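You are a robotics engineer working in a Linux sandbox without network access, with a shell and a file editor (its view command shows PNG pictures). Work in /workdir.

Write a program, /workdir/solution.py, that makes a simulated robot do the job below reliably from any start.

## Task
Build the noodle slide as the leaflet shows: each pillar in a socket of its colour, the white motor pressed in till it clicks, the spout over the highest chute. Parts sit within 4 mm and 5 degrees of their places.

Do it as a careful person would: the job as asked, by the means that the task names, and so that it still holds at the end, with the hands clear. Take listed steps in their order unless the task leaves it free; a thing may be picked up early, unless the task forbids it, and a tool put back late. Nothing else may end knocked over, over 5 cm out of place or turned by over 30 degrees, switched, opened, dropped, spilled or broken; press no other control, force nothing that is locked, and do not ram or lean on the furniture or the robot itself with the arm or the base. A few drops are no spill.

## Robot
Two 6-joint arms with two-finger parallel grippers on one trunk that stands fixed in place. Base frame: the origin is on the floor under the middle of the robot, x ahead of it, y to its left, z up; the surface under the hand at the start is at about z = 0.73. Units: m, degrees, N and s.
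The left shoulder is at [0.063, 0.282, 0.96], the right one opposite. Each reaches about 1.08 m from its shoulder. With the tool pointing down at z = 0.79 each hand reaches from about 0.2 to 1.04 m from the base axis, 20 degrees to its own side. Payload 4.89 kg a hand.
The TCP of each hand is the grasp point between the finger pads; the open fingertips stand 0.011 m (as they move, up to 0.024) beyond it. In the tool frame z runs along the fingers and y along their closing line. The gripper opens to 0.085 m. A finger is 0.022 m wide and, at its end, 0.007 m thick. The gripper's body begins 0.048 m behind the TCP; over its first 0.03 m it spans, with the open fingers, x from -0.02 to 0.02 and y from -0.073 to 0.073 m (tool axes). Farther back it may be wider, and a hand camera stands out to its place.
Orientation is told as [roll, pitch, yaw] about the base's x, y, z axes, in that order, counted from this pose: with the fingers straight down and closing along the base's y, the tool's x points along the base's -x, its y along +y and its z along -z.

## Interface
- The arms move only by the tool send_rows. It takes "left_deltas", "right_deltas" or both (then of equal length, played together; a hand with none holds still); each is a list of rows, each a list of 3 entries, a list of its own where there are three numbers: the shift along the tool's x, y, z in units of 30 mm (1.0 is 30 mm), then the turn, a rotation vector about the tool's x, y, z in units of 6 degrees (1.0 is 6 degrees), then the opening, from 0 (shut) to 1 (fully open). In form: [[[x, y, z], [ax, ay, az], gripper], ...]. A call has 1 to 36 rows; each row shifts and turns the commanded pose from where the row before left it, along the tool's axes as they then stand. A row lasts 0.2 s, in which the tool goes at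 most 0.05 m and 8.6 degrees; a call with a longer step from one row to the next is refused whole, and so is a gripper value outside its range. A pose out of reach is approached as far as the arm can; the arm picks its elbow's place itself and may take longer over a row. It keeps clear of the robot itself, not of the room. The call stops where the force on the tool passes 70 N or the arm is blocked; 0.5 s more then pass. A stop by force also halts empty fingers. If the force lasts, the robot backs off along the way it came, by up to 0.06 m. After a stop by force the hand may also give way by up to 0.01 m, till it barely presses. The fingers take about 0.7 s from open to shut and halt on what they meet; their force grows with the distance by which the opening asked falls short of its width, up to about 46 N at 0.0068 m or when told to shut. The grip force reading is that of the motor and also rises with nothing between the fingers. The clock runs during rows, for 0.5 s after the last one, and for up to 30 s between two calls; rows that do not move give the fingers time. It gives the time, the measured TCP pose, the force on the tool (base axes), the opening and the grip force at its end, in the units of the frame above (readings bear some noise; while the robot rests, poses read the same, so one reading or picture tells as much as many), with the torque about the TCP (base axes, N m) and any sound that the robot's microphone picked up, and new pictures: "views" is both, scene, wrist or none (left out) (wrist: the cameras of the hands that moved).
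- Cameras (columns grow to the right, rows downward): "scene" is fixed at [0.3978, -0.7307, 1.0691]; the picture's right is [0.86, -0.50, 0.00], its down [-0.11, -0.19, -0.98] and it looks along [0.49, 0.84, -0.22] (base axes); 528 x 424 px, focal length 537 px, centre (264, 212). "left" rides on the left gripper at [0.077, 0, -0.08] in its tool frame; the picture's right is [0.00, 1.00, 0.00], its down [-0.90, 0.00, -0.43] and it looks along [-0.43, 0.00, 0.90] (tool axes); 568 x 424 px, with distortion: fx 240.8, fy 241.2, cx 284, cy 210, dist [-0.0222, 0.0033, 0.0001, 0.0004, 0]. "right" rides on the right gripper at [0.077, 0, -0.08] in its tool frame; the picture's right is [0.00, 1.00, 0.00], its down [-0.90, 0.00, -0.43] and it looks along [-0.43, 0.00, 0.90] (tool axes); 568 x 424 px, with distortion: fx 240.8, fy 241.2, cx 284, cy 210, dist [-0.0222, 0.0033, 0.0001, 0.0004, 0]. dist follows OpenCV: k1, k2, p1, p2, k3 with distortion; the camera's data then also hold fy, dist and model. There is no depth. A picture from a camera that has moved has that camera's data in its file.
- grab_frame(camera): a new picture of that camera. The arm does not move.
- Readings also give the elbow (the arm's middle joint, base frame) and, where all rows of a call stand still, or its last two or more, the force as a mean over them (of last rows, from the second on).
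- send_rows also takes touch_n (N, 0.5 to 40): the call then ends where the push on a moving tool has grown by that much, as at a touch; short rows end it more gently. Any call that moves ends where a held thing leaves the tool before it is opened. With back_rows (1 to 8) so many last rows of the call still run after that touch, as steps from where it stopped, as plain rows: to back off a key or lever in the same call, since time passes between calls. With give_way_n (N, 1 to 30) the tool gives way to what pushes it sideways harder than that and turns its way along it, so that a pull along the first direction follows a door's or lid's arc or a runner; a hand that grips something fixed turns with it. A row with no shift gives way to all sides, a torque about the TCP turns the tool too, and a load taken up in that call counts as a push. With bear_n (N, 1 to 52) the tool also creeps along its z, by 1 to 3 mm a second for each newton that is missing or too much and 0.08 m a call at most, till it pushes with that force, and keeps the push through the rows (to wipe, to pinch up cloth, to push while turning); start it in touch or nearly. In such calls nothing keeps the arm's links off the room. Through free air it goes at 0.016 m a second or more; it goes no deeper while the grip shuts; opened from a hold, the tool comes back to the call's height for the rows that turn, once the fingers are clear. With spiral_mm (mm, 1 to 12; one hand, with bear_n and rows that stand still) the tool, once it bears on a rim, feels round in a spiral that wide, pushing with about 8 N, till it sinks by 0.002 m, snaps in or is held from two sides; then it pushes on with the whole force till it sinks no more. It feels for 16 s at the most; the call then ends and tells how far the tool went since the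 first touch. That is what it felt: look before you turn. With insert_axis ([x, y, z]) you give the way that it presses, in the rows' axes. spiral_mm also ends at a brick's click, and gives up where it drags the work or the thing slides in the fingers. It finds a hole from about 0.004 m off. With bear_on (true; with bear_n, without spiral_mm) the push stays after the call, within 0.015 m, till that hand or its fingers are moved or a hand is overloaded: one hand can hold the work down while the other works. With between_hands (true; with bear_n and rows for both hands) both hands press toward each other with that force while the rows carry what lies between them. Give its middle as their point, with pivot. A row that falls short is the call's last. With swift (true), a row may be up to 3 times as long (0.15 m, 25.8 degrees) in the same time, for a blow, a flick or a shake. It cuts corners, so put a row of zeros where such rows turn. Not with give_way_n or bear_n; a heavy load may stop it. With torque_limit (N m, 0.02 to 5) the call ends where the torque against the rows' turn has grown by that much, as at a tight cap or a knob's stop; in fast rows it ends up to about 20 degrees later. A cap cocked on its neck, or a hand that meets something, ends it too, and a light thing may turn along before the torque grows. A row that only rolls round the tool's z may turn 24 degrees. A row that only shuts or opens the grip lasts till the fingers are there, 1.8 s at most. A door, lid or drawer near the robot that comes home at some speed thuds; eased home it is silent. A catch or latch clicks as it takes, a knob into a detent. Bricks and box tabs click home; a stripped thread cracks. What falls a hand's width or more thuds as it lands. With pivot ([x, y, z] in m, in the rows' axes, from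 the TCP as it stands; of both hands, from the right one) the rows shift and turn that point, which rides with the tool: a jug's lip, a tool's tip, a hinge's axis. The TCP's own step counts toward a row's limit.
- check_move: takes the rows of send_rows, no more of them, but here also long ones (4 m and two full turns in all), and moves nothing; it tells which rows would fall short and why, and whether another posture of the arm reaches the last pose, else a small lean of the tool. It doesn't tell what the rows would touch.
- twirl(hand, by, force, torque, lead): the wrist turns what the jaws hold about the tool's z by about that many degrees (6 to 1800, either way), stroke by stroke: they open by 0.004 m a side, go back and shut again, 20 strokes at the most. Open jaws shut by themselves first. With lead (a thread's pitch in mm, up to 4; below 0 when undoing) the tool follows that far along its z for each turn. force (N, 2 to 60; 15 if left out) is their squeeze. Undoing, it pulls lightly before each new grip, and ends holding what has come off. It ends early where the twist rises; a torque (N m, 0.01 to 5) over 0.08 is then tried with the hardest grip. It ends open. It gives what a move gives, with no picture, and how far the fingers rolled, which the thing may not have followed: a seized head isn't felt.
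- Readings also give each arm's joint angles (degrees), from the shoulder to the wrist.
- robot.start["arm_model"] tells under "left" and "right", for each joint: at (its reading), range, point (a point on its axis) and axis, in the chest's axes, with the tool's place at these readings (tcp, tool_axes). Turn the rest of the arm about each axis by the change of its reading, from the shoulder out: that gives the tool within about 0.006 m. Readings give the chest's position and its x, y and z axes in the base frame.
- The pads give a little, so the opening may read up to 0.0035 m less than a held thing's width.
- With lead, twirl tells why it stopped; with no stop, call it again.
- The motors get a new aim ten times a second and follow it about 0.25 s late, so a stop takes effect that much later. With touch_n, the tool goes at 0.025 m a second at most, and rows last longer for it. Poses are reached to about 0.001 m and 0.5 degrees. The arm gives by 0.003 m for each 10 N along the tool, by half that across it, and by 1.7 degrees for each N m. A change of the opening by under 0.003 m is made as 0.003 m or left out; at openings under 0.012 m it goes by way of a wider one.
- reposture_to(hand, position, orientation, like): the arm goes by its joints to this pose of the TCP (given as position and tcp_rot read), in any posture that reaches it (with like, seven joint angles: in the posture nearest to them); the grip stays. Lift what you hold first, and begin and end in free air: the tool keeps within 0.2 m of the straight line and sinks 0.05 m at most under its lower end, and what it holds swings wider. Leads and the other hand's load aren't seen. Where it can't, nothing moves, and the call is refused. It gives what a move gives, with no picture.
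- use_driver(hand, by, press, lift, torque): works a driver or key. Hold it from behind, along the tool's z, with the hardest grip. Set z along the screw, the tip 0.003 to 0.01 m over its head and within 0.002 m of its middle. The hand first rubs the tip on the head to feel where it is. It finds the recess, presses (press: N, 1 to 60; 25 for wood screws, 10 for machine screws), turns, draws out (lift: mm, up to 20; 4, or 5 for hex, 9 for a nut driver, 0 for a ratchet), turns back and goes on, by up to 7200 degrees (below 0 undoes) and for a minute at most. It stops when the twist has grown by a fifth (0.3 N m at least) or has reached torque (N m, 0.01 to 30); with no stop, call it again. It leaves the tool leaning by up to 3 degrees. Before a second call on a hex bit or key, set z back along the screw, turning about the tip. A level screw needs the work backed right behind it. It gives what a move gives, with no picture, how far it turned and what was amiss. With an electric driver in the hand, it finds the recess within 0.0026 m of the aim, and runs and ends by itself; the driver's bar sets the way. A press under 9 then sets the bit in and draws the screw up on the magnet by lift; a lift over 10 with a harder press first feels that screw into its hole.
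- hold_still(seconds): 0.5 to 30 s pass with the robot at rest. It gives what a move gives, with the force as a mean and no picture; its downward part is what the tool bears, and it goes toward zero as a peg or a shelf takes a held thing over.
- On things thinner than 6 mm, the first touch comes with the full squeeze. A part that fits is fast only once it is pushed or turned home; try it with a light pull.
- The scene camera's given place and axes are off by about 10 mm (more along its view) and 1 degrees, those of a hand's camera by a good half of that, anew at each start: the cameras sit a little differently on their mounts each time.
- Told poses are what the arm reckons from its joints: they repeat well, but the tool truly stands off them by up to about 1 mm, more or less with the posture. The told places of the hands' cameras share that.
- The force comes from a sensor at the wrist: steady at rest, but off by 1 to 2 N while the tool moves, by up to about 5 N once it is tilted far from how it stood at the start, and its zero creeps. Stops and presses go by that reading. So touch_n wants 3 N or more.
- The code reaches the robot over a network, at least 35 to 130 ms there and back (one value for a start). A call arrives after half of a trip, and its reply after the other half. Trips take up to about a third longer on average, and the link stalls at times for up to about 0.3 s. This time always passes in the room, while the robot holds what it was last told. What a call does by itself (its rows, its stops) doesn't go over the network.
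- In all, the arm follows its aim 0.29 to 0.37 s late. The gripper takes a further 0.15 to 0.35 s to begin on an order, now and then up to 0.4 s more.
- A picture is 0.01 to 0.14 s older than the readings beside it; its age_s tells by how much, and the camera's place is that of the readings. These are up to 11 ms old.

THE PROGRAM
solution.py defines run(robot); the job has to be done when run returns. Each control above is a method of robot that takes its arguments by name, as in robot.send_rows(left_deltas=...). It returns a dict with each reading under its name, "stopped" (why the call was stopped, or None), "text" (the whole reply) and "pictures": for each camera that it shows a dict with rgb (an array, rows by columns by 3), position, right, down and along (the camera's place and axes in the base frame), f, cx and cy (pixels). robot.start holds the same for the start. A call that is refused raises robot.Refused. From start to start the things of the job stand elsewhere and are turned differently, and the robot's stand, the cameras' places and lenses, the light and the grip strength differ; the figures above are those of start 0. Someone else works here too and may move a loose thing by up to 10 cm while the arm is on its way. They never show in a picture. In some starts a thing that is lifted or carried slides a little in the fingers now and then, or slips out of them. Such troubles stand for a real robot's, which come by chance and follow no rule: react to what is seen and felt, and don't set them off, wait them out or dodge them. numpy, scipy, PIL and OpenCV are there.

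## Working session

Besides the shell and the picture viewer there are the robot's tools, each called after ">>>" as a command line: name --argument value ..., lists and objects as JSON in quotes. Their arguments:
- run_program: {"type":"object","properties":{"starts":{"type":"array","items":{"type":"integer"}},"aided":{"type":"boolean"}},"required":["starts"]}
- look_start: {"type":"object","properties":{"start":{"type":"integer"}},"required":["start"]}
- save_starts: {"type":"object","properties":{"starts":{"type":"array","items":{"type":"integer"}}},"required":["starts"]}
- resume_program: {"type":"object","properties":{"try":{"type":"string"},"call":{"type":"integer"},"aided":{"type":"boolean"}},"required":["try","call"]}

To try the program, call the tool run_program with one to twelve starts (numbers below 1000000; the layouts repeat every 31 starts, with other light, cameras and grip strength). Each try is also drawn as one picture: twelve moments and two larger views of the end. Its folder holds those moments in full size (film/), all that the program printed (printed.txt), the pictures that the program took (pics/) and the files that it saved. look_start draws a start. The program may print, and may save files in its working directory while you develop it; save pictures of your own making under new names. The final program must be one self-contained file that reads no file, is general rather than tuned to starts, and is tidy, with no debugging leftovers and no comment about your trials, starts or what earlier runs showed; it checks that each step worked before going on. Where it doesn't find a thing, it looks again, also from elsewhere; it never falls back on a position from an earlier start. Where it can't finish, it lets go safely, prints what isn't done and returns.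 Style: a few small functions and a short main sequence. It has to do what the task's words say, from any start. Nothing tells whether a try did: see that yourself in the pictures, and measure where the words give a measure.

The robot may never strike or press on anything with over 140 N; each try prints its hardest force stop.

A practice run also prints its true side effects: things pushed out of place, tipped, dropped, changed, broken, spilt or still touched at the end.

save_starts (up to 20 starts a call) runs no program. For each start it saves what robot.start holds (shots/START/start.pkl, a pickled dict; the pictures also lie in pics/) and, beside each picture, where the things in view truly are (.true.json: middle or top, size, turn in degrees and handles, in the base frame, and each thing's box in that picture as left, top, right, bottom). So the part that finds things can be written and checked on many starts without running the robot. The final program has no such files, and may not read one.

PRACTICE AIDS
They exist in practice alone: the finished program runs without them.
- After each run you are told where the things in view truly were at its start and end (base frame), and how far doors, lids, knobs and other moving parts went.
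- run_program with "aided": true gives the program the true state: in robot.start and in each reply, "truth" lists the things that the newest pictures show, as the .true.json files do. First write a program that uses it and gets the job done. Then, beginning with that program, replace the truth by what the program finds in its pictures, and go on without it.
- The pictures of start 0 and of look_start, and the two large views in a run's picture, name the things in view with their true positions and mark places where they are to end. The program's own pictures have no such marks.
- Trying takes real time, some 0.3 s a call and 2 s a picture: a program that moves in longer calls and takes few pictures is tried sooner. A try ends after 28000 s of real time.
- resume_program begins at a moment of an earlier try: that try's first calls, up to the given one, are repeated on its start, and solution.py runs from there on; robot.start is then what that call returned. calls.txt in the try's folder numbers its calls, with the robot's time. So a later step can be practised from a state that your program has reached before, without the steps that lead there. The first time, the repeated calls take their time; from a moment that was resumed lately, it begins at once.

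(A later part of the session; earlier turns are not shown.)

```bash
cd /workdir; python3 -c "
import cv2,numpy as np,json,glob
ims=[cv2.imread(f'shots/{i}/pics/000_scene.png') for i in range(13,33)]
cv2.imwrite('v/m2.png',np.vstack([np.hstack(ims[i*4:i*4+4]) for i in range(3)]))
cv2.imwrite('v/m3.png',np.vstack([np.hstack(ims[12+i*4:12+i*4+4]) for i in range(2)]))
names=set()
for s in range(33):
    th={}
    for c in ['scene','left','right']:
        for t in json.load(open(f'shots/{s}/pics/000_{c}.true.json'))['things']:
            th[(t['name'],tuple(t['centre']))]=t
    names|={k[0] for k in th}
    out=[]
    for (n,c),t in th.items():
        if 'tub' in n or 'red' in n or 'basket' in n or t['tilt']!=0: out.append(f\"{n.split()[-1] if 'pillar' not in n else n[:3]} {c} y{t['yaw']} t{t['tilt']}\")
    print(s,len(th),'; '.join(out))
print(names)
"
```

```text
0 16 tub (0.783, 0.184, 0.748) y6.0 t0; red (0.99, -0.203, 0.755) y65.0 t0; red (0.98, -0.268, 0.755) y67.0 t0; basket (0.638, 0.556, 0.75) y35.0 t0
1 16 tub (0.618, -0.006, 0.748) y-90.0 t0; red (0.867, -0.051, 0.755) y-87.0 t0; red (0.539, -0.391, 0.755) y173.0 t0; basket (0.557, 0.43, 0.75) y-63.0 t0
2 16 tub (0.768, 0.156, 0.748) y-89.0 t0; red (0.534, -0.054, 0.755) y41.0 t0; red (0.857, -0.365, 0.755) y-130.0 t0; basket (0.541, 0.528, 0.75) y-17.0 t0
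3 16 tub (0.67, -0.039, 0.748) y-93.0 t0; red (0.876, -0.044, 0.755) y-19.0 t0; red (0.964, -0.44, 0.755) y128.0 t0; basket (0.551, 0.182, 0.75) y128.0 t0
4 16 tub (0.845, 0.115, 0.748) y-90.0 t0; red (0.881, -0.431, 0.755) y70.0 t0; red (0.657, -0.197, 0.755) y132.0 t0; basket (0.656, 0.38, 0.75) y-38.0 t0
5 16 tub (0.767, 0.06, 0.748) y-89.0 t0; red (0.994, 0.019, 0.755) y72.0 t0; red (0.994, -0.114, 0.755) y-127.0 t0; basket (0.635, 0.289, 0.75) y166.0 t0
6 16 tub (0.676, 0.037, 0.748) y-95.0 t0; red (0.47, 0.058, 0.755) y11.0 t0; red (0.474, -0.353, 0.755) y-172.0 t0; basket (0.518, 0.268, 0.75) y-100.0 t0
7 16 tub (0.71, -0.055, 0.748) y-91.0 t0; red (0.608, -0.518, 0.755) y-56.0 t0; red (0.744, -0.515, 0.755) y38.0 t0; basket (0.534, 0.29, 0.75) y-73.0 t0
8 16 tub (0.745, 0.017, 0.748) y-74.0 t0; red (0.569, -0.216, 0.755) y84.0 t0; red (0.943, -0.344, 0.755) y-76.0 t0; basket (0.636, 0.262, 0.75) y-88.0 t0
9 16 tub (0.755, 0.065, 0.748) y-179.0 t0; red (0.538, 0.024, 0.755) y-64.0 t0; red (0.925, -0.291, 0.755) y12.0 t0; basket (0.559, 0.356, 0.75) y-114.0 t0
10 16 tub (0.72, 0.01, 0.748) y-90.0 t0; red (0.935, -0.049, 0.755) y-121.0 t0; red (0.54, -0.449, 0.755) y30.0 t0; basket (0.559, 0.291, 0.75) y-90.0 t0
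11 16 tub (0.71, 0.075, 0.748) y-90.0 t0; red (0.581, -0.415, 0.755) y165.0 t0; red (0.662, -0.4, 0.755) y-158.0 t0; basket (0.561, 0.299, 0.75) y-83.0 t0
12 16 tub (0.833, 0.133, 0.748) y-86.0 t0; red (0.993, -0.242, 0.755) y-117.0 t0; red (0.626, -0.215, 0.755) y136.0 t0; basket (0.62, 0.196, 0.75) y-131.0 t0
13 16 tub (0.702, -0.007, 0.748) y-93.0 t0; red (0.912, 0.06, 0.755) y-74.0 t0; red (0.959, -0.094, 0.755) y-141.0 t0; basket (0.602, 0.21, 0.75) y79.0 t0
14 16 tub (0.746, 0.061, 0.748) y-84.0 t0; red (0.836, -0.442, 0.755) y160.0 t0; red (0.993, -0.049, 0.755) y-133.0 t0; basket (0.608, 0.304, 0.75) y-8.0 t0
15 16 tub (0.67, 0.11, 0.748) y-90.0 t0; red (0.881, 0.08, 0.755) y22.0 t0; red (0.877, -0.226, 0.755) y103.0 t0; basket (0.52, 0.323, 0.75) y-126.0 t0
16 16 tub (0.828, 0.093, 0.748) y2.0 t0; red (0.634, -0.249, 0.755) y84.0 t0; red (0.633, 0.002, 0.755) y-133.0 t0; basket (0.639, 0.3, 0.75) y10.0 t0
17 16 tub (0.682, 0.082, 0.748) y-90.0 t0; red (0.622, -0.165, 0.76) y-90.0 t0; red (0.871, -0.061, 0.755) y-156.0 t0; basket (0.497, 0.175, 0.75) y95.0 t0
18 16 tub (0.67, 0.16, 0.748) y-90.0 t0; red (0.886, -0.109, 0.755) y107.0 t0; red (0.636, -0.027, 0.755) y176.0 t0; basket (0.516, 0.393, 0.75) y73.0 t0
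19 16 tub (0.699, 0.059, 0.748) y-88.0 t0; chute (0.652, 0.492, 0.762) y-95.0 t1; red (0.89, -0.299, 0.755) y-93.0 t0; red (0.914, -0.071, 0.755) y33.0 t0; basket (0.52, 0.363, 0.75) y-101.0 t0
20 16 tub (0.802, 0.022, 0.748) y-84.0 t0; red (0.993, -0.307, 0.755) y149.0 t0; red (0.59, -0.123, 0.755) y-76.0 t0; basket (0.619, 0.287, 0.75) y86.0 t0
21 16 tub (0.704, 0.018, 0.748) y80.0 t0; red (0.904, -0.377, 0.755) y45.0 t0; red (0.849, -0.467, 0.755) y84.0 t0; basket (0.567, 0.287, 0.75) y21.0 t0
22 16 tub (0.701, 0.143, 0.748) y-91.0 t0; red (0.918, -0.132, 0.755) y-106.0 t0; red (0.58, -0.204, 0.76) y-88.0 t0; basket (0.506, 0.441, 0.75) y13.0 t0
23 16 tub (0.84, 0.185, 0.748) y-97.0 t0; red (0.886, -0.329, 0.755) y-88.0 t0; red (0.708, -0.305, 0.755) y107.0 t0; basket (0.726, 0.619, 0.75) y-25.0 t0
24 16 tub (0.639, 0.014, 0.748) y-89.0 t0; red (0.6, -0.175, 0.755) y103.0 t0; red (0.48, -0.232, 0.755) y2.0 t0; basket (0.496, 0.276, 0.75) y116.0 t0
25 16 tub (0.675, 0.02, 0.748) y103.0 t0; red (0.648, -0.486, 0.755) y24.0 t0; red (0.586, -0.503, 0.755) y-142.0 t0; basket (0.555, 0.298, 0.75) y-36.0 t0
26 16 tub (0.756, -0.038, 0.748) y-88.0 t0; red (0.974, -0.139, 0.755) y-157.0 t0; red (1.022, -0.288, 0.755) y127.0 t0; basket (0.603, 0.224, 0.75) y-26.0 t0
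27 16 tub (0.764, 0.174, 0.748) y10.0 t0; red (0.592, -0.076, 0.755) y159.0 t0; red (0.973, -0.325, 0.755) y-154.0 t0; basket (0.612, 0.404, 0.75) y-89.0 t0
28 16 tub (0.788, 0.159, 0.748) y-87.0 t0; red (1.0, 0.087, 0.755) y-43.0 t0; red (0.642, -0.076, 0.755) y-148.0 t0; basket (0.664, 0.436, 0.75) y104.0 t0
29 16 tub (0.77, 0.01, 0.748) y-90.0 t0; red (0.992, 0.033, 0.755) y-13.0 t0; red (1.023, -0.073, 0.755) y167.0 t0; basket (0.609, 0.287, 0.75) y69.0 t0
30 16 tub (0.853, -0.017, 0.748) y-95.0 t0; red (1.1, -0.163, 0.755) y-122.0 t0; red (1.048, -0.159, 0.755) y-43.0 t0; basket (0.658, 0.294, 0.75) y-27.0 t0
31 16 tub (0.783, 0.184, 0.748) y6.0 t0; red (0.99, -0.203, 0.755) y65.0 t0; red (0.98, -0.268, 0.755) y67.0 t0; basket (0.638, 0.556, 0.75) y35.0 t0
32 16 tub (0.618, -0.006, 0.748) y-90.0 t0; red (0.867, -0.051, 0.755) y-87.0 t0; red (0.539, -0.391, 0.755) y173.0 t0; basket (0.557, 0.43, 0.75) y-63.0 t0
{'blue-banded pillar', 'noodle slide tub', 'white-banded pillar', 'riser pipe', 'bamboo chute', 'yellow-banded pillar', 'red-banded pillar', 'noodle basket'}
```

View /workdir/v/m2.png

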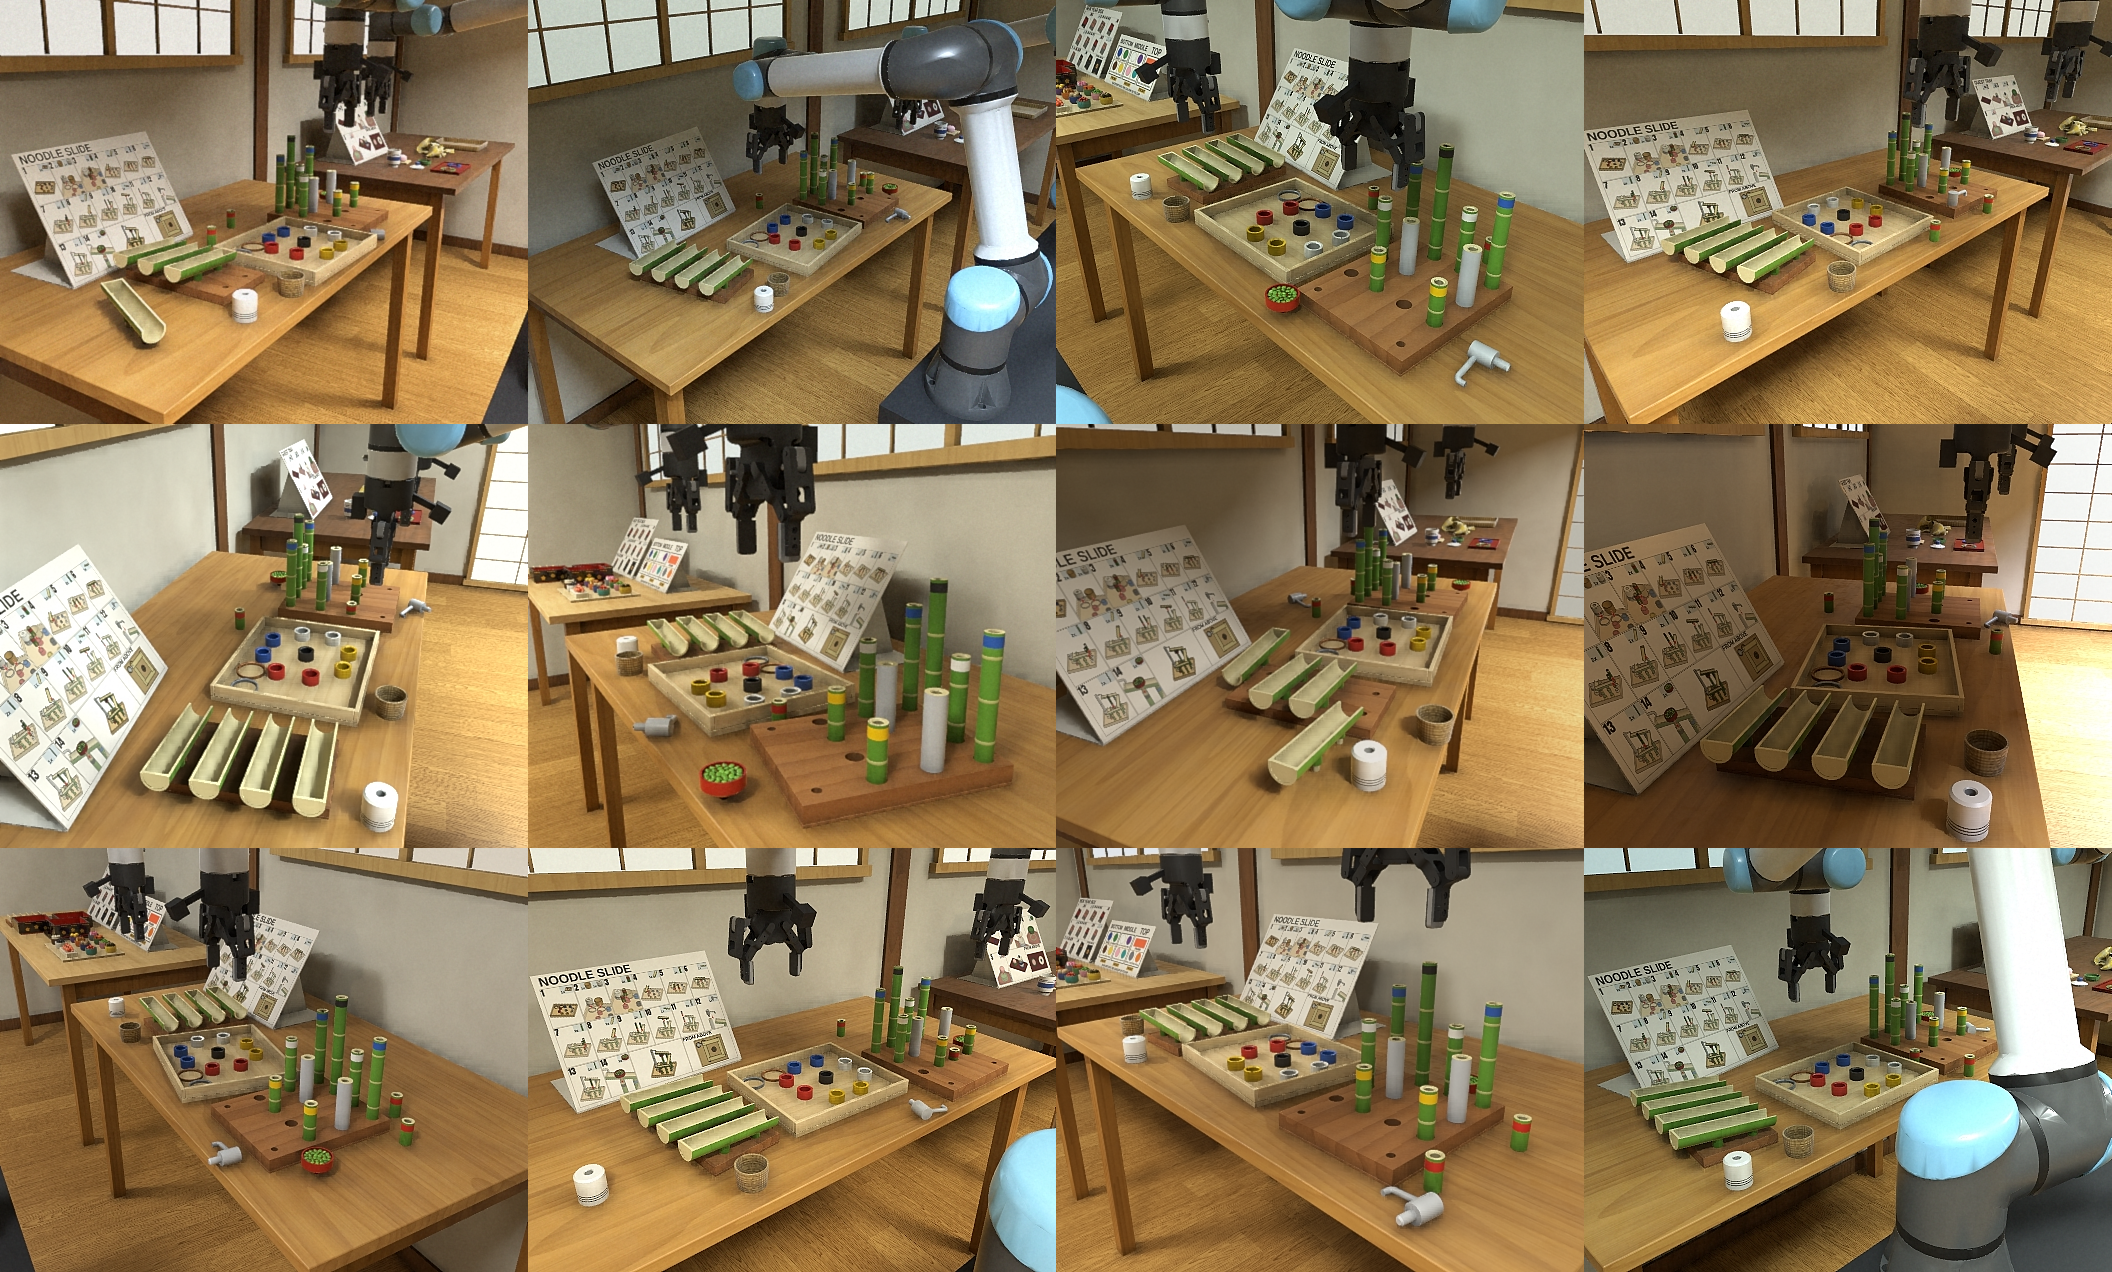

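View /workdir/v/m3.png

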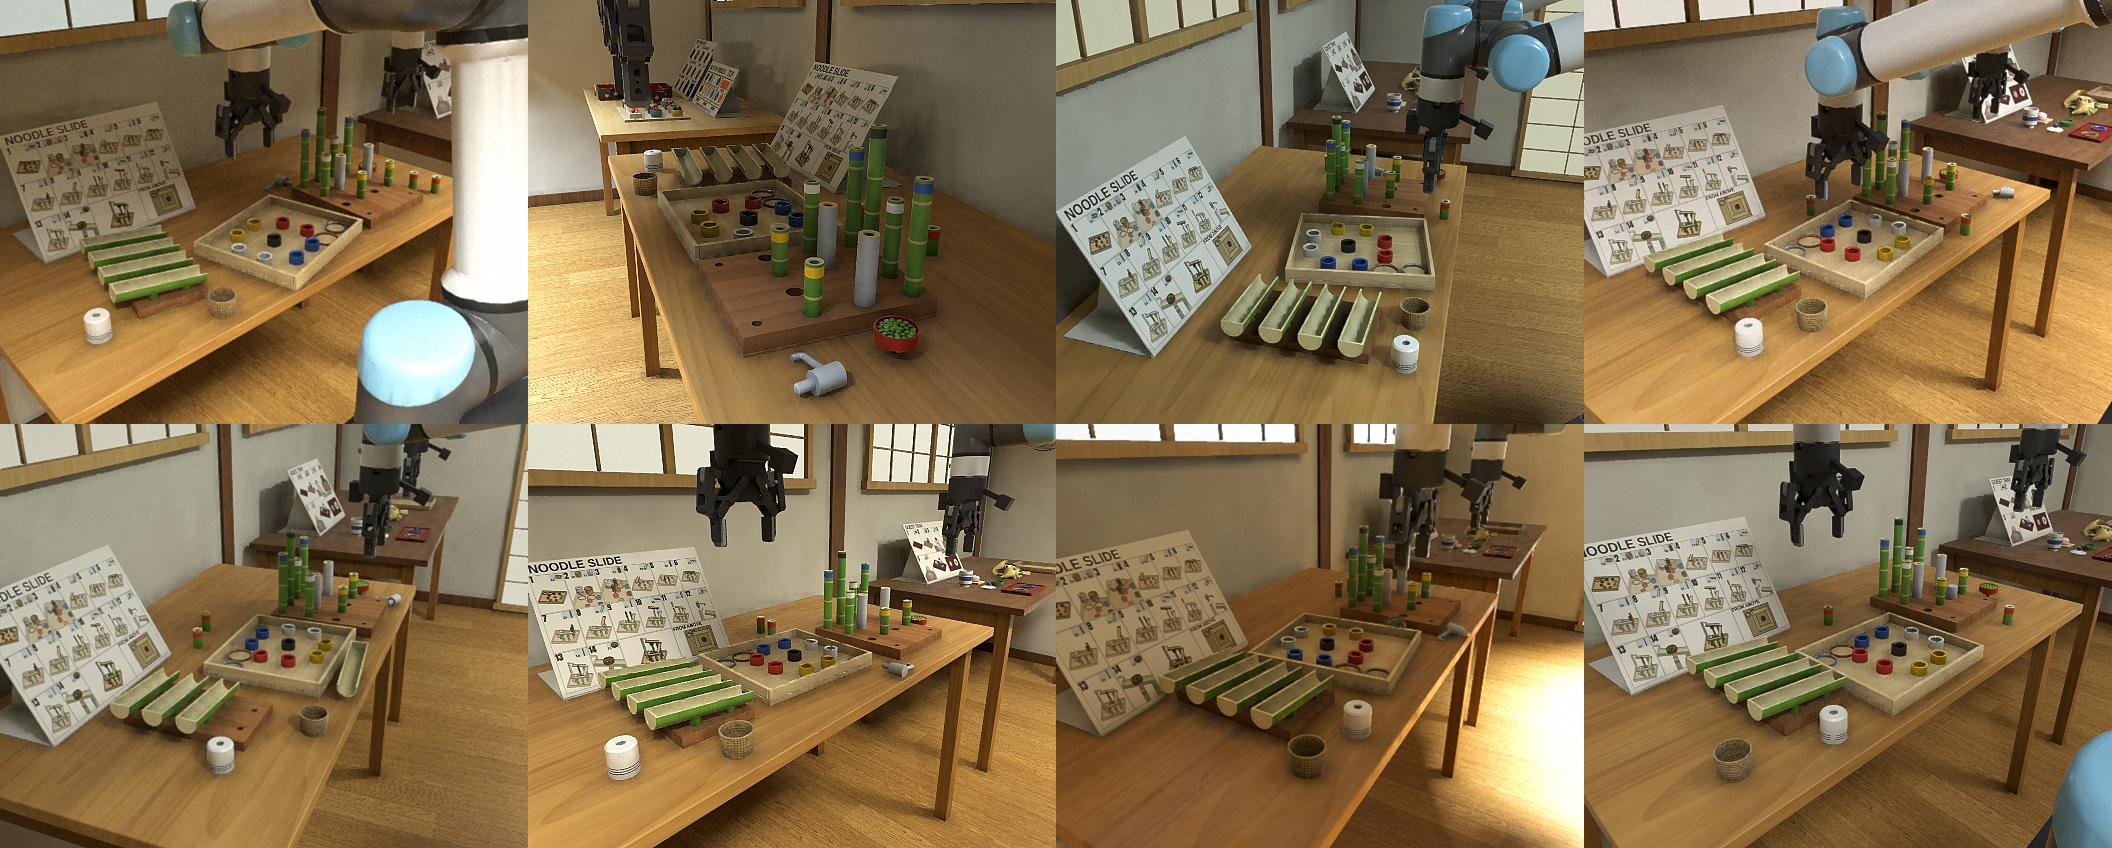

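```bash
cd /workdir; cat > geo.py <<'E'
import numpy as np, cv2, pickle
def ray(p,uv):
    K=np.array([[p['f'],0,p['cx']],[0,p.get('fy',p['f']),p['cy']],[0,0,1.]])
    d=np.array(p.get('dist',[0,0,0,0,0]),float)
    n=cv2.undistortPoints(np.array(uv,float).reshape(-1,1,2),K,d).reshape(-1,2)
    return n[:,:1]*np.array(p['right'])+n[:,1:]*np.array(p['down'])+np.array(p['along'])
def onz(p,uv,z):
    r=ray(p,uv); o=np.array(p['position'])
    return o+r*((z-o[2])/r[:,2:])
def tri(ps,uvs):
    A=np.zeros((3,3));b=np.zeros(3)
    for p,uv in zip(ps,uvs):
        r=ray(p,uv)[0];r/=np.linalg.norm(r);M=np.eye(3)-np.outer(r,r);A+=M;b+=M@np.array(p['position'])
    return np.linalg.solve(A,b)
E
python3 -c "
from geo import *
s=pickle.load(open('shots/0/start.pkl','rb'))['pictures']
print(onz(s['left'],[[783/3,930/3],[1315/3,908/3]],0.73))
print(tri([s['left'],s['scene']],[[870/3,990/3],[790/3,672/3]]))
print(tri([s['left'],s['scene']],[[1055/3,985/3],[695/3,655/3]]))
print(tri([s['left'],s['scene']],[[1160/3,1250/3],[755/3,470/3]]))
print(tri([s['left'],s['scene']],[[835/3,1130/3],[853/3,585/3]]))
print(onz(s['left'],[[470/3,1118/3],[800/3,318/3]],0.73))
"
```

```text
[[1.00865125 0.24108187 0.73      ]
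 [0.98551801 0.67128284 0.73      ]]
[1.00639353 0.3119621  0.7785753 ]
[1.00045192 0.45244693 0.76998003]
[1.07416819 0.49174118 0.91325334]
[1.04867905 0.28724275 0.85073014]
[[ 1.26872181 -0.07828497  0.73      ]
 [ 0.55048128  0.26896633  0.73      ]]
```

```bash
cd /workdir; cat > solution.py <<'E'
import numpy as np, pickle, os, sys
from scipy.spatial.transform import Rotation as Rot
R0=np.diag([-1.,1.,-1.])
def rot(rpy): return Rot.from_euler('xyz',rpy,degrees=True).as_matrix()@R0
class B:
    def __init__(s,robot): s.r=robot; s.last=robot.start
    def pose(s,h): return np.array(s.last[h+'_position']),rot(s.last[h+'_tcp_rot'])
    def move(s,h,p,R,g=1.,**k):
        p0,Ra=s.pose(h); p=np.array(p,float)
        rv=Rot.from_matrix(Ra.T@R).as_rotvec()
        n=int(max(1,np.ceil(np.linalg.norm(p-p0)/0.045),np.ceil(np.degrees(np.linalg.norm(rv))/8)))
        rows=[];Rc=Ra
        for i in range(n):
            rows.append([(Rc.T@(p-p0)/n/0.03).tolist(),(np.degrees(rv)/n/6).tolist(),g]); Rc=Rc@Rot.from_rotvec(rv/n).as_matrix()
        s.last=s.r.send_rows(**{h+'_deltas':rows},**k)
        print(p.round(4),s.last[h+'_position'],s.last[h+'_tcp_rot'],s.last['stopped'],s.last['time_s'])
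        return s.last
def run(robot):
    print(os.getcwd(),os.listdir('.'),sys.version,os.path.exists('/workdir/geo.py'), dir(robot))
    b=B(robot)
    R=rot([0,-36,0])
    pics=[]
    for z in (0.98,0.90,0.82):
        ys=(0.31,0.45,0.59) if z!=0.90 else (0.59,0.45,0.31)
        for y in ys:
            q=np.array([1.003+(z-0.775)*0.54,y,z])
            cam=q+0.15*np.array([-0.88,0,0.47])
            b.move('left',cam-R@np.array([0.077,0,-0.08]),R)
            r=robot.grab_frame(camera='left')
            pics.append(r['pictures']['left'])
    print(r['text']); print(b.last['text']); print(b.last.keys())
    pickle.dump(pics,open('leaf.pkl','wb'))
E
```

```text
(no output)
```

>>> run_program --starts '[0]'

```text
start 0: the program ran to its end; ended at 20 s after 18 calls; force stops 0; side effects: none; picture: runs/004_start0/film.png
truly, at the start (base frame, m): noodle slide tub middle [0.783, 0.184, 0.748], turned 6.0 degrees; blue-banded pillar middle [0.874, -0.065, 0.83], turned -90.0 degrees; blue-banded pillar middle [0.874, -0.245, 0.83], turned -90.0 degrees; bamboo chute middle [0.72, 0.461, 0.768], turned -91.0 degrees; white-banded pillar middle [0.798, -0.065, 0.807], turned -90.0 degrees; white-banded pillar middle [0.874, -0.185, 0.807], turned -90.0 degrees; bamboo chute middle [0.79, 0.46, 0.768], turned -91.0 degrees; yellow-banded pillar middle [0.722, -0.125, 0.783], turned -90.0 degrees; yellow-banded pillar middle [0.722, -0.245, 0.783], turned -90.0 degrees; bamboo chute middle [0.86, 0.459, 0.768], turned -91.0 degrees; red-banded pillar middle [0.99, -0.203, 0.755], turned 65.0 degrees; red-banded pillar middle [0.98, -0.268, 0.755], turned 67.0 degrees; bamboo chute middle [0.93, 0.459, 0.768], turned -91.0 degrees; riser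 pipe middle [0.798, -0.125, 0.798], turned -90.0 degrees; riser pipe middle [0.798, -0.245, 0.798], turned -90.0 degrees; noodle basket middle [0.638, 0.556, 0.75], turned 35.0 degrees
truly, at the end (base frame, m): noodle slide tub middle [0.783, 0.184, 0.748], turned 6.0 degrees; blue-banded pillar middle [0.874, -0.065, 0.83], turned -90.0 degrees; blue-banded pillar middle [0.874, -0.245, 0.83], turned -90.0 degrees; bamboo chute middle [0.72, 0.461, 0.768], turned -91.0 degrees; white-banded pillar middle [0.798, -0.065, 0.807], turned -90.0 degrees; white-banded pillar middle [0.874, -0.185, 0.807], turned -90.0 degrees; bamboo chute middle [0.79, 0.46, 0.768], turned -91.0 degrees; yellow-banded pillar middle [0.722, -0.125, 0.783], turned -90.0 degrees; yellow-banded pillar middle [0.722, -0.245, 0.783], turned -90.0 degrees; bamboo chute middle [0.86, 0.459, 0.768], turned -91.0 degrees; red-banded pillar middle [0.99, -0.203, 0.755], turned 65.0 degrees; red-banded pillar middle [0.98, -0.268, 0.755], turned 67.0 degrees; bamboo chute middle [0.93, 0.459, 0.768], turned -91.0 degrees; riser pipe middle [0.798, -0.125, 0.798], turned -90.0 degrees; riser pipe middle [0.798, -0.245, 0.798], turned -90.0 degrees; noodle basket middle [0.638, 0.556, 0.75], turned 35.0 degrees
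/workdir/runs/004_start0 ['.link', 'solution.py', 'printed.txt', 'pics'] 3.13.15 (main, Aug  5 2026, 12:25:43) [GCC 15.3.0] True ['Refused', '__class__', '__delattr__', '__dict__', '__dir__', '__doc__', '__eq__', '__firstlineno__', '__format__', '__ge__', '__getattr__', '__getattribute__', '__getstate__', '__gt__', '__hash__', '__init__', '__init_subclass__', '__le__', '__lt__', '__module__', '__ne__', '__new__', '__reduce__', '__reduce_ex__', '__repr__', '__setattr__', '__sizeof__', '__static_attributes__', '__str__', '__subclasshook__', '__weakref__', '_answer', '_n', 'start']
[1.091 0.31  1.031] [1.0714, 0.3106, 1.0317] [0.0, -34.6, 0.2] None 3.2
[1.091 0.45  1.031] [1.0832, 0.4029, 1.0312] [0.0, -36.2, -0.3] None 4.8
[1.091 0.59  1.031] [1.0836, 0.4656, 1.0305] [-0.1, -36.2, 0.0] None 6.3
[1.0478 0.59   0.951 ] [1.0483, 0.589, 0.9519] [0.0, -36.3, 0.1] None 8.9
[1.0478 0.45   0.951 ] [1.0473, 0.4515, 0.9502] [0.1, -35.8, 0.0] None 11.6
[1.0478 0.31   0.951 ] [1.0471, 0.31, 0.9506] [0.2, -35.8, 0.0] None 13.3
[1.0046 0.31   0.871 ] [1.0045, 0.3099, 0.871] [-0.2, -36.3, 0.2] None 14.9
[1.0046 0.45   0.871 ] [1.0061, 0.4486, 0.8712] [0.1, -35.8, -0.4] None 17.5
[1.0046 0.59   0.871 ] [1.0042, 0.591, 0.8709] [-0.2, -36.0, 0.1] None 19.4
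taken
time_s: 19.4
left_position: [1.0042, 0.591, 0.8709]
left_tcp_rot: [-0.2, -36.0, 0.1]
left_contact_force: [-0.4, 1.2, 0.3]
left_torque: [-0.12, -0.04, -0.09]
left_width: 0.0852
left_grip_force: 0.1
left_joint angles: [-21.5, 60.2, 0.0, 54.1, 148.3, 77.4, -17.5]
left_elbow: [0.406, 0.5489, 1.171]
right_position: [0.6135, -0.2275, 1.0514]
right_tcp_rot: [0.0, 0.0, 0.1]
right_contact_force: [-0.1, -0.3, -0.2]
right_torque: [0.05, -0.02, 0.03]
right_width: 0.0852
right_grip_force: 0.0
right_joint angles: [6.0, 11.8, 0.0, 90.3, 102.2, 90.0, 5.9]
right_elbow: [0.146, -0.4041, 1.3761]
left joints allow a turn about the tool's z of: [150.0, -190.0]
chest position: [-0.0, -0.0002, 0.96]
chest axes: [[1.0, 0.0001, 0.0], [-0.0001, 1.0, 0.0001], [0.0, -0.0001, 1.0]]
dict_keys(['stopped', 'text', 'time_s', 'left_position', 'left_tcp_rot', 'left_contact_force', 'left_torque', 'left_width', 'left_grip_force', 'left_joint angles', 'left_elbow', 'right_position', 'right_tcp_rot', 'right_contact_force', 'right_torque', 'right_width', 'right_grip_force', 'right_joint angles', 'right_elbow', "left joints allow a turn about the tool's z of", 'chest position', 'chest axes', 'pictures'])
```

```bash
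cd /workdir; ls runs/004_start0 runs/004_start0/pics | head -50; python3 -c "
import pickle,cv2,numpy as np
P=pickle.load(open('runs/004_start0/leaf.pkl','rb'))
ims=[cv2.cvtColor(p['rgb'],cv2.COLOR_RGB2BGR)[::-1,::-1] for p in P]
cv2.imwrite('v/a.png',np.vstack([np.hstack([ims[i] for i in r]) for r in [(2,1,0),(3,4,5),(8,7,6)]]))
"
```

```text
runs/004_start0:
calls.txt
film
film.png
leaf.pkl
pics
printed.txt
solution.py

runs/004_start0/pics:
000_left.json
000_left.png
000_right.json
000_right.png
000_scene.json
000_scene.png
002_left.json
002_left.png
004_left.json
004_left.png
007_left.json
007_left.png
009_left.json
009_left.png
012_left.json
012_left.png
014_left.json
014_left.png
016_left.json
016_left.png
019_left.json
019_left.png
021_left.json
021_left.png
```

View /workdir/v/a.png

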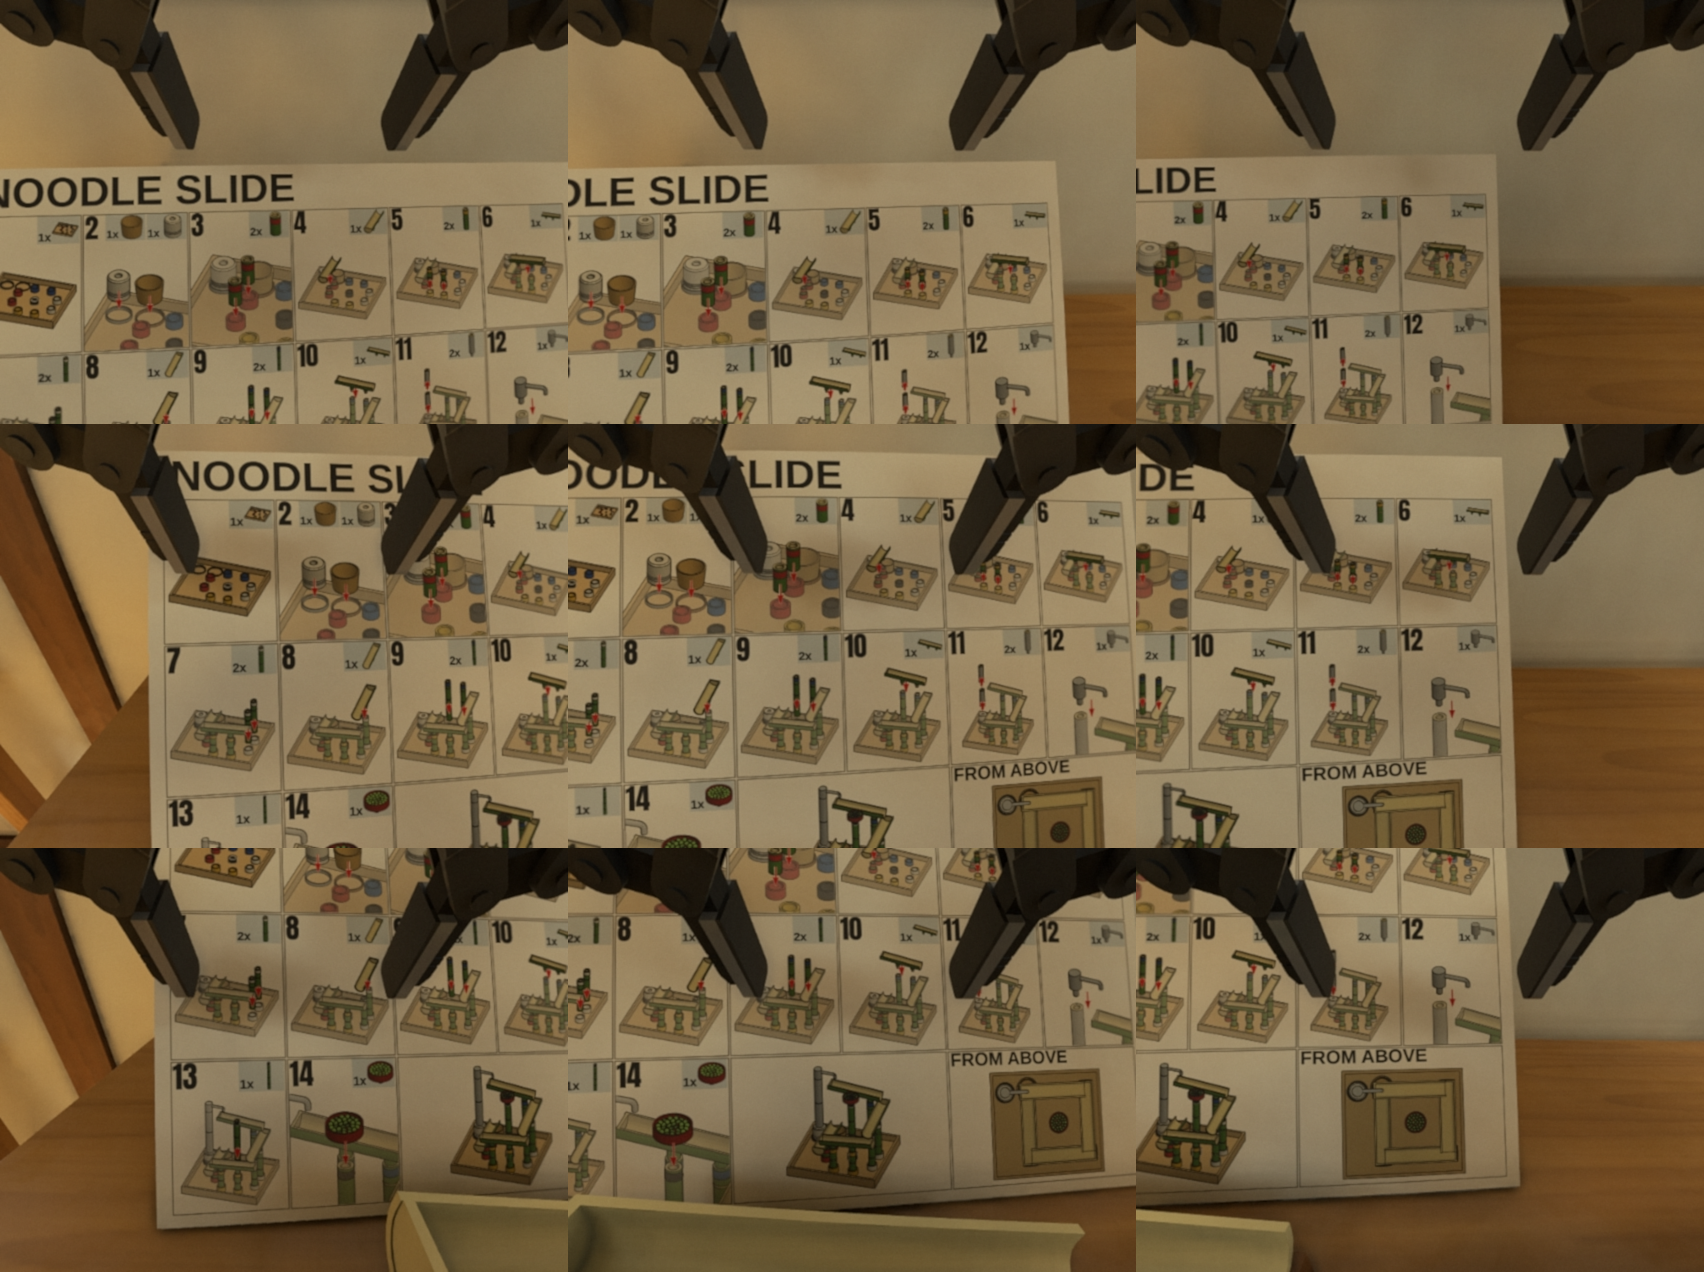

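```bash
cd /workdir; python3 -c "
import pickle,cv2,numpy as np
P=pickle.load(open('runs/004_start0/leaf.pkl','rb'))
ims=[cv2.cvtColor(p['rgb'],cv2.COLOR_RGB2BGR)[::-1,::-1] for p in P]
a=np.vstack([np.hstack([ims[i] for i in r]) for r in [(2,1,0),(3,4,5),(8,7,6)]])
def c(x,y,w=130,h=140): return cv2.resize(np.clip(a[y:y+h,x:x+w]*1.7,0,255).astype(np.uint8),(w*4,h*4),interpolation=cv2.INTER_CUBIC)
cv2.imwrite('v/a.png',np.vstack([np.hstack([c(75,205),c(285,205),c(485,630)]),np.hstack([c(778,1055),c(985,1050),c(165,1060)])]))
"
```

```text
(no output)
```

View /workdir/v/a.png

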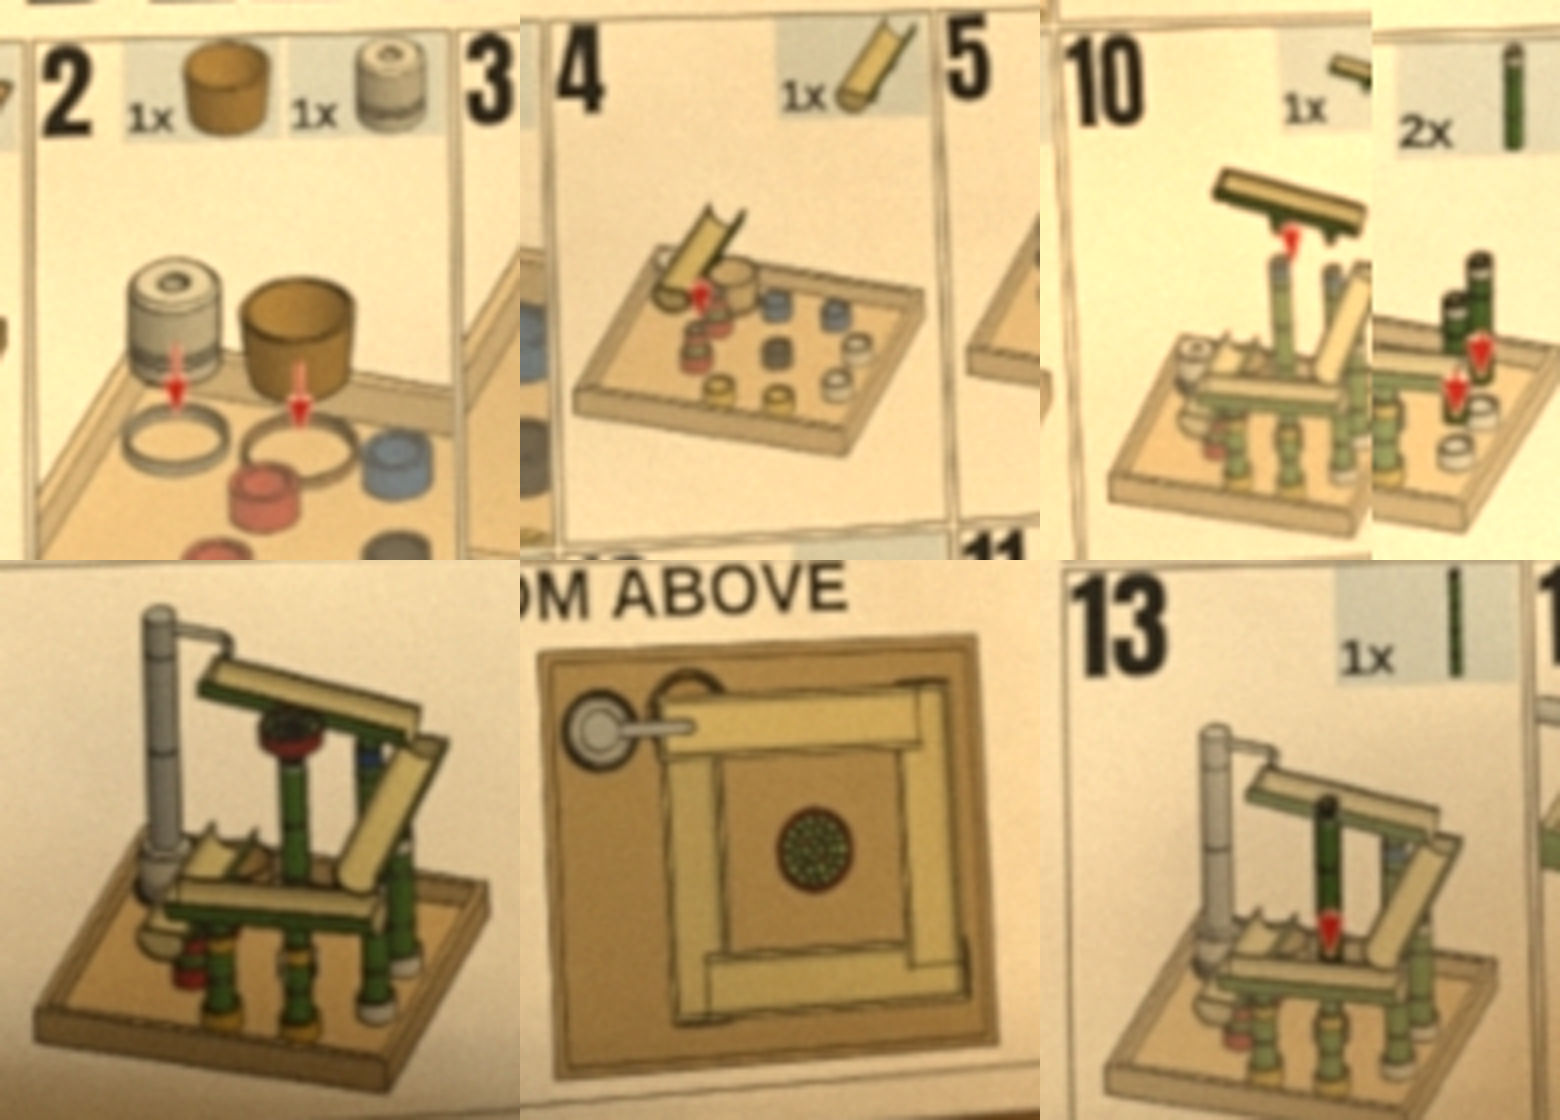

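```bash
cd /workdir; cat > dev.py <<'E'
import numpy as np, pickle, os, sys
from scipy.spatial.transform import Rotation as Rot
R0=np.diag([-1.,1.,-1.])
def rot(rpy): return Rot.from_euler('xyz',rpy,degrees=True).as_matrix()@R0
CAM=np.array([0.077,0,-0.08])
class B:
    def __init__(s,robot):
        s.r=robot; s.last=robot.start; s.cmd={h:s.pose(h) for h in ('left','right')}; s.g={h:min(1,s.last[h+'_width']/0.085) for h in s.cmd}; s.pics=[]
    def pose(s,h): return np.array(s.last[h+'_position']),rot(s.last[h+'_tcp_rot'])
    def move(s,h,p=None,R=None,g=None,step=0.045,still=2,**k):
        p0,Ra=s.cmd[h]; p=p0 if p is None else np.array(p,float); R=Ra if R is None else R
        g=s.g[h] if g is None else g; s.g[h]=g
        rv=Rot.from_matrix(Ra.T@R).as_rotvec()
        n=int(max(1,np.ceil(np.linalg.norm(p-p0)/step),np.ceil(np.degrees(np.linalg.norm(rv))/8)))
        rows=[];Rc=Ra
        for i in range(n):
            rows.append([(Rc.T@(p-p0)/n/0.03).tolist(),(np.degrees(rv)/n/6).tolist(),g]); Rc=Rc@Rot.from_rotvec(rv/n).as_matrix()
        rows+=[[[0,0,0],[0,0,0],g]]*still
        s.last=s.r.send_rows(**{h+'_deltas':rows[:36]},**k)
        q,Q=s.pose(h)
        print(h[0],p.round(4),'err',((q-p)*1000).round(1),np.degrees(Rot.from_matrix(Q@R.T).as_rotvec()).round(1),'F',s.last[h+'_contact_force'],'w',s.last[h+'_width'],s.last['stopped'],s.last['time_s'],repr(s.last['text'].split('time_s')[0]))
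        s.cmd[h]=(p,R) if not s.last['stopped'] and np.linalg.norm(q-p)<0.004 else (q,Q)
        return s.last
    def snap(s,h,tag=''):
        r=s.r.grab_frame(camera=h); s.last=r
        p=dict(r['pictures'][h]); p['hand']=h; p['tag']=tag; p['truth']=r.get('truth'); p['read']={k:v for k,v in r.items() if k not in('pictures','truth')}
        if h!='scene': p['tcp'],p['R']=s.pose(h)
        s.pics.append(p); return p
    def view(s,h,q,d,yaw=0,lean=0,tag=''):
        R=rot([0,25.5-lean,yaw]); al=R@np.array([-0.43,0,0.903])
        s.move(h,np.array(q)-d*al-R@CAM,R); return s.snap(h,tag)
    def save(s,n='p.pkl'): pickle.dump(s.pics,open(n,'wb'))
E
cat > solution.py <<'E'
import sys; sys.path.insert(0,'/workdir')
from dev import *
def run(robot):
    b=B(robot)
    print([t['name'] for t in robot.start['truth']] if isinstance(robot.start['truth'],list) else robot.start['truth'])
    b.move('right',[0.55,-0.4,1.1])
    T=[0.783,0.184,0.74]
    for yaw,lean,d in [(0,0,0.3),(0,25,0.26),(70,25,0.26),(135,25,0.26),(70,0,0.22),(-70,25,0.26),(-135,25,0.26),(0,10,0.2)]:
        if yaw==-70: b.move('left',R=rot([0,0,0]))
        b.view('left',T,d,yaw,lean,'tub')
    b.view('left',[0.63,0.42,0.76],0.17,0,0,'motor')
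    b.view('left',[0.63,0.48,0.76],0.17,0,55,'motor')
    b.view('left',[0.72,0.46,0.77],0.19,0,70,'chute')
    b.view('left',[0.79,0.46,0.77],0.2,0,25,'chute')
    b.view('left',[0.79,0.46,0.77],0.2,0,0,'chute')
    b.view('left',[0.79,0.40,0.77],0.2,80,50,'chute')
    b.move('left',[0.6,0.45,1.05],rot([0,0,0]))
    S=[0.6,-0.08,0.745]
    for yaw,lean,d in [(0,0,0.17),(0,45,0.17),(80,45,0.17),(-80,45,0.19)]:
        b.move('right',[0.58,-0.08,0.95],rot([0,0,0]))
        b.view('right',S,d,yaw,lean,'spout')
    b.move('right',[0.58,-0.08,1.05],rot([0,0,0]))
    b.view('right',[0.72,0.01,0.75],0.24,0,25,'dish')
    b.view('right',[0.8,-0.15,0.8],0.33,0,25,'rack')
    b.view('right',[0.8,-0.15,0.8],0.33,0,0,'rack')
    b.view('right',[0.8,-0.15,0.83],0.28,0,65,'rack')
    b.move('right',[0.58,-0.08,1.05],rot([0,0,0]))
    b.move('left',[0.6,0.2,0.95],rot([0,0,0]))
    b.view('right',[0.6,0.2,1.0],0.28,90,70,'grip')
    b.save()
E
```

```text
(no output)
```

>>> run_program --starts '[0]' --aided true

```text
start 0: the program crashed; ended at 5 s after 3 calls; force stops 0; side effects: none; picture: runs/005_start0/film.png
truly, at the start (base frame, m): noodle slide tub middle [0.783, 0.184, 0.748], turned 6.0 degrees; blue-banded pillar middle [0.874, -0.065, 0.83], turned -90.0 degrees; blue-banded pillar middle [0.874, -0.245, 0.83], turned -90.0 degrees; bamboo chute middle [0.72, 0.461, 0.768], turned -91.0 degrees; white-banded pillar middle [0.798, -0.065, 0.807], turned -90.0 degrees; white-banded pillar middle [0.874, -0.185, 0.807], turned -90.0 degrees; bamboo chute middle [0.79, 0.46, 0.768], turned -91.0 degrees; yellow-banded pillar middle [0.722, -0.125, 0.783], turned -90.0 degrees; yellow-banded pillar middle [0.722, -0.245, 0.783], turned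 -90.0 degrees; bamboo chute middle [0.86, 0.459, 0.768], turned -91.0 degrees; red-banded pillar middle [0.99, -0.203, 0.755], turned 65.0 degrees; red-banded pillar middle [0.98, -0.268, 0.755], turned 67.0 degrees; bamboo chute middle [0.93, 0.459, 0.768], turned -91.0 degrees; riser pipe middle [0.798, -0.125, 0.798], turned -90.0 degrees; riser pipe middle [0.798, -0.245, 0.798], turned -90.0 degrees; noodle basket middle [0.638, 0.556, 0.75], turned 35.0 degrees
truly, at the end (base frame, m): noodle slide tub middle [0.783, 0.184, 0.748], turned 6.0 degrees; blue-banded pillar middle [0.874, -0.065, 0.83], turned -90.0 degrees; blue-banded pillar middle [0.874, -0.245, 0.83], turned -90.0 degrees; bamboo chute middle [0.72, 0.461, 0.768], turned -91.0 degrees; white-banded pillar middle [0.798, -0.065, 0.807], turned -90.0 degrees; white-banded pillar middle [0.874, -0.185, 0.807], turned -90.0 degrees; bamboo chute middle [0.79, 0.46, 0.768], turned -91.0 degrees; yellow-banded pillar middle [0.722, -0.125, 0.783], turned -90.0 degrees; yellow-banded pillar middle [0.722, -0.245, 0.783], turned -90.0 degrees; bamboo chute middle [0.86, 0.459, 0.768], turned -91.0 degrees; red-banded pillar middle [0.99, -0.203, 0.755], turned 65.0 degrees; red-banded pillar middle [0.98, -0.268, 0.755], turned 67.0 degrees; bamboo chute middle [0.93, 0.459, 0.768], turned -91.0 degrees; riser pipe middle [0.798, -0.125, 0.798], turned -90.0 degrees; riser pipe middle [0.798, -0.245, 0.798], turned -90.0 degrees; noodle basket middle [0.638, 0.556, 0.75], turned 35.0 degrees
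['noodle slide tub', 'blue-banded pillar', 'blue-banded pillar', 'bamboo chute', 'white-banded pillar', 'white-banded pillar', 'bamboo chute', 'yellow-banded pillar', 'yellow-banded pillar', 'bamboo chute', 'red-banded pillar', 'red-banded pillar', 'bamboo chute', 'riser pipe', 'riser pipe', 'noodle basket']
r [ 0.55 -0.4   1.1 ] err [-0.3  0.4 -0.1] [0. 0. 0.] F [-0.2, -0.1, 0.2] w 0.0852 None 2.1 ''
l [0.8183 0.184  0.9347] err [-7.7  3.8  3.2] [-0.1 -0.9 -0.1] F [-0.6, -0.6, 1.4] w 0.0852 None 4.6 ''
Traceback (most recent call last):
  File "solution.py", line 10, in run
    b.view('left',T,d,yaw,lean,'tub')
    ~~~~~~^^^^^^^^^^^^^^^^^^^^^^^^^^^
  File "/workdir/dev.py", line 31, in view
    s.move(h,np.array(q)-d*al-R@CAM,R); return s.snap(h,tag)
                                               ~~~~~~^^^^^^^
  File "/workdir/dev.py", line 27, in snap
    if h!='scene': p['tcp'],p['R']=s.pose(h)
                                   ~~~~~~^^^
  File "/workdir/dev.py", line 9, in pose
    def pose(s,h): return np.array(s.last[h+'_position']),rot(s.last[h+'_tcp_rot'])
                                   ~~~~~~^^^^^^^^^^^^^^^
KeyError: 'left_position'
```

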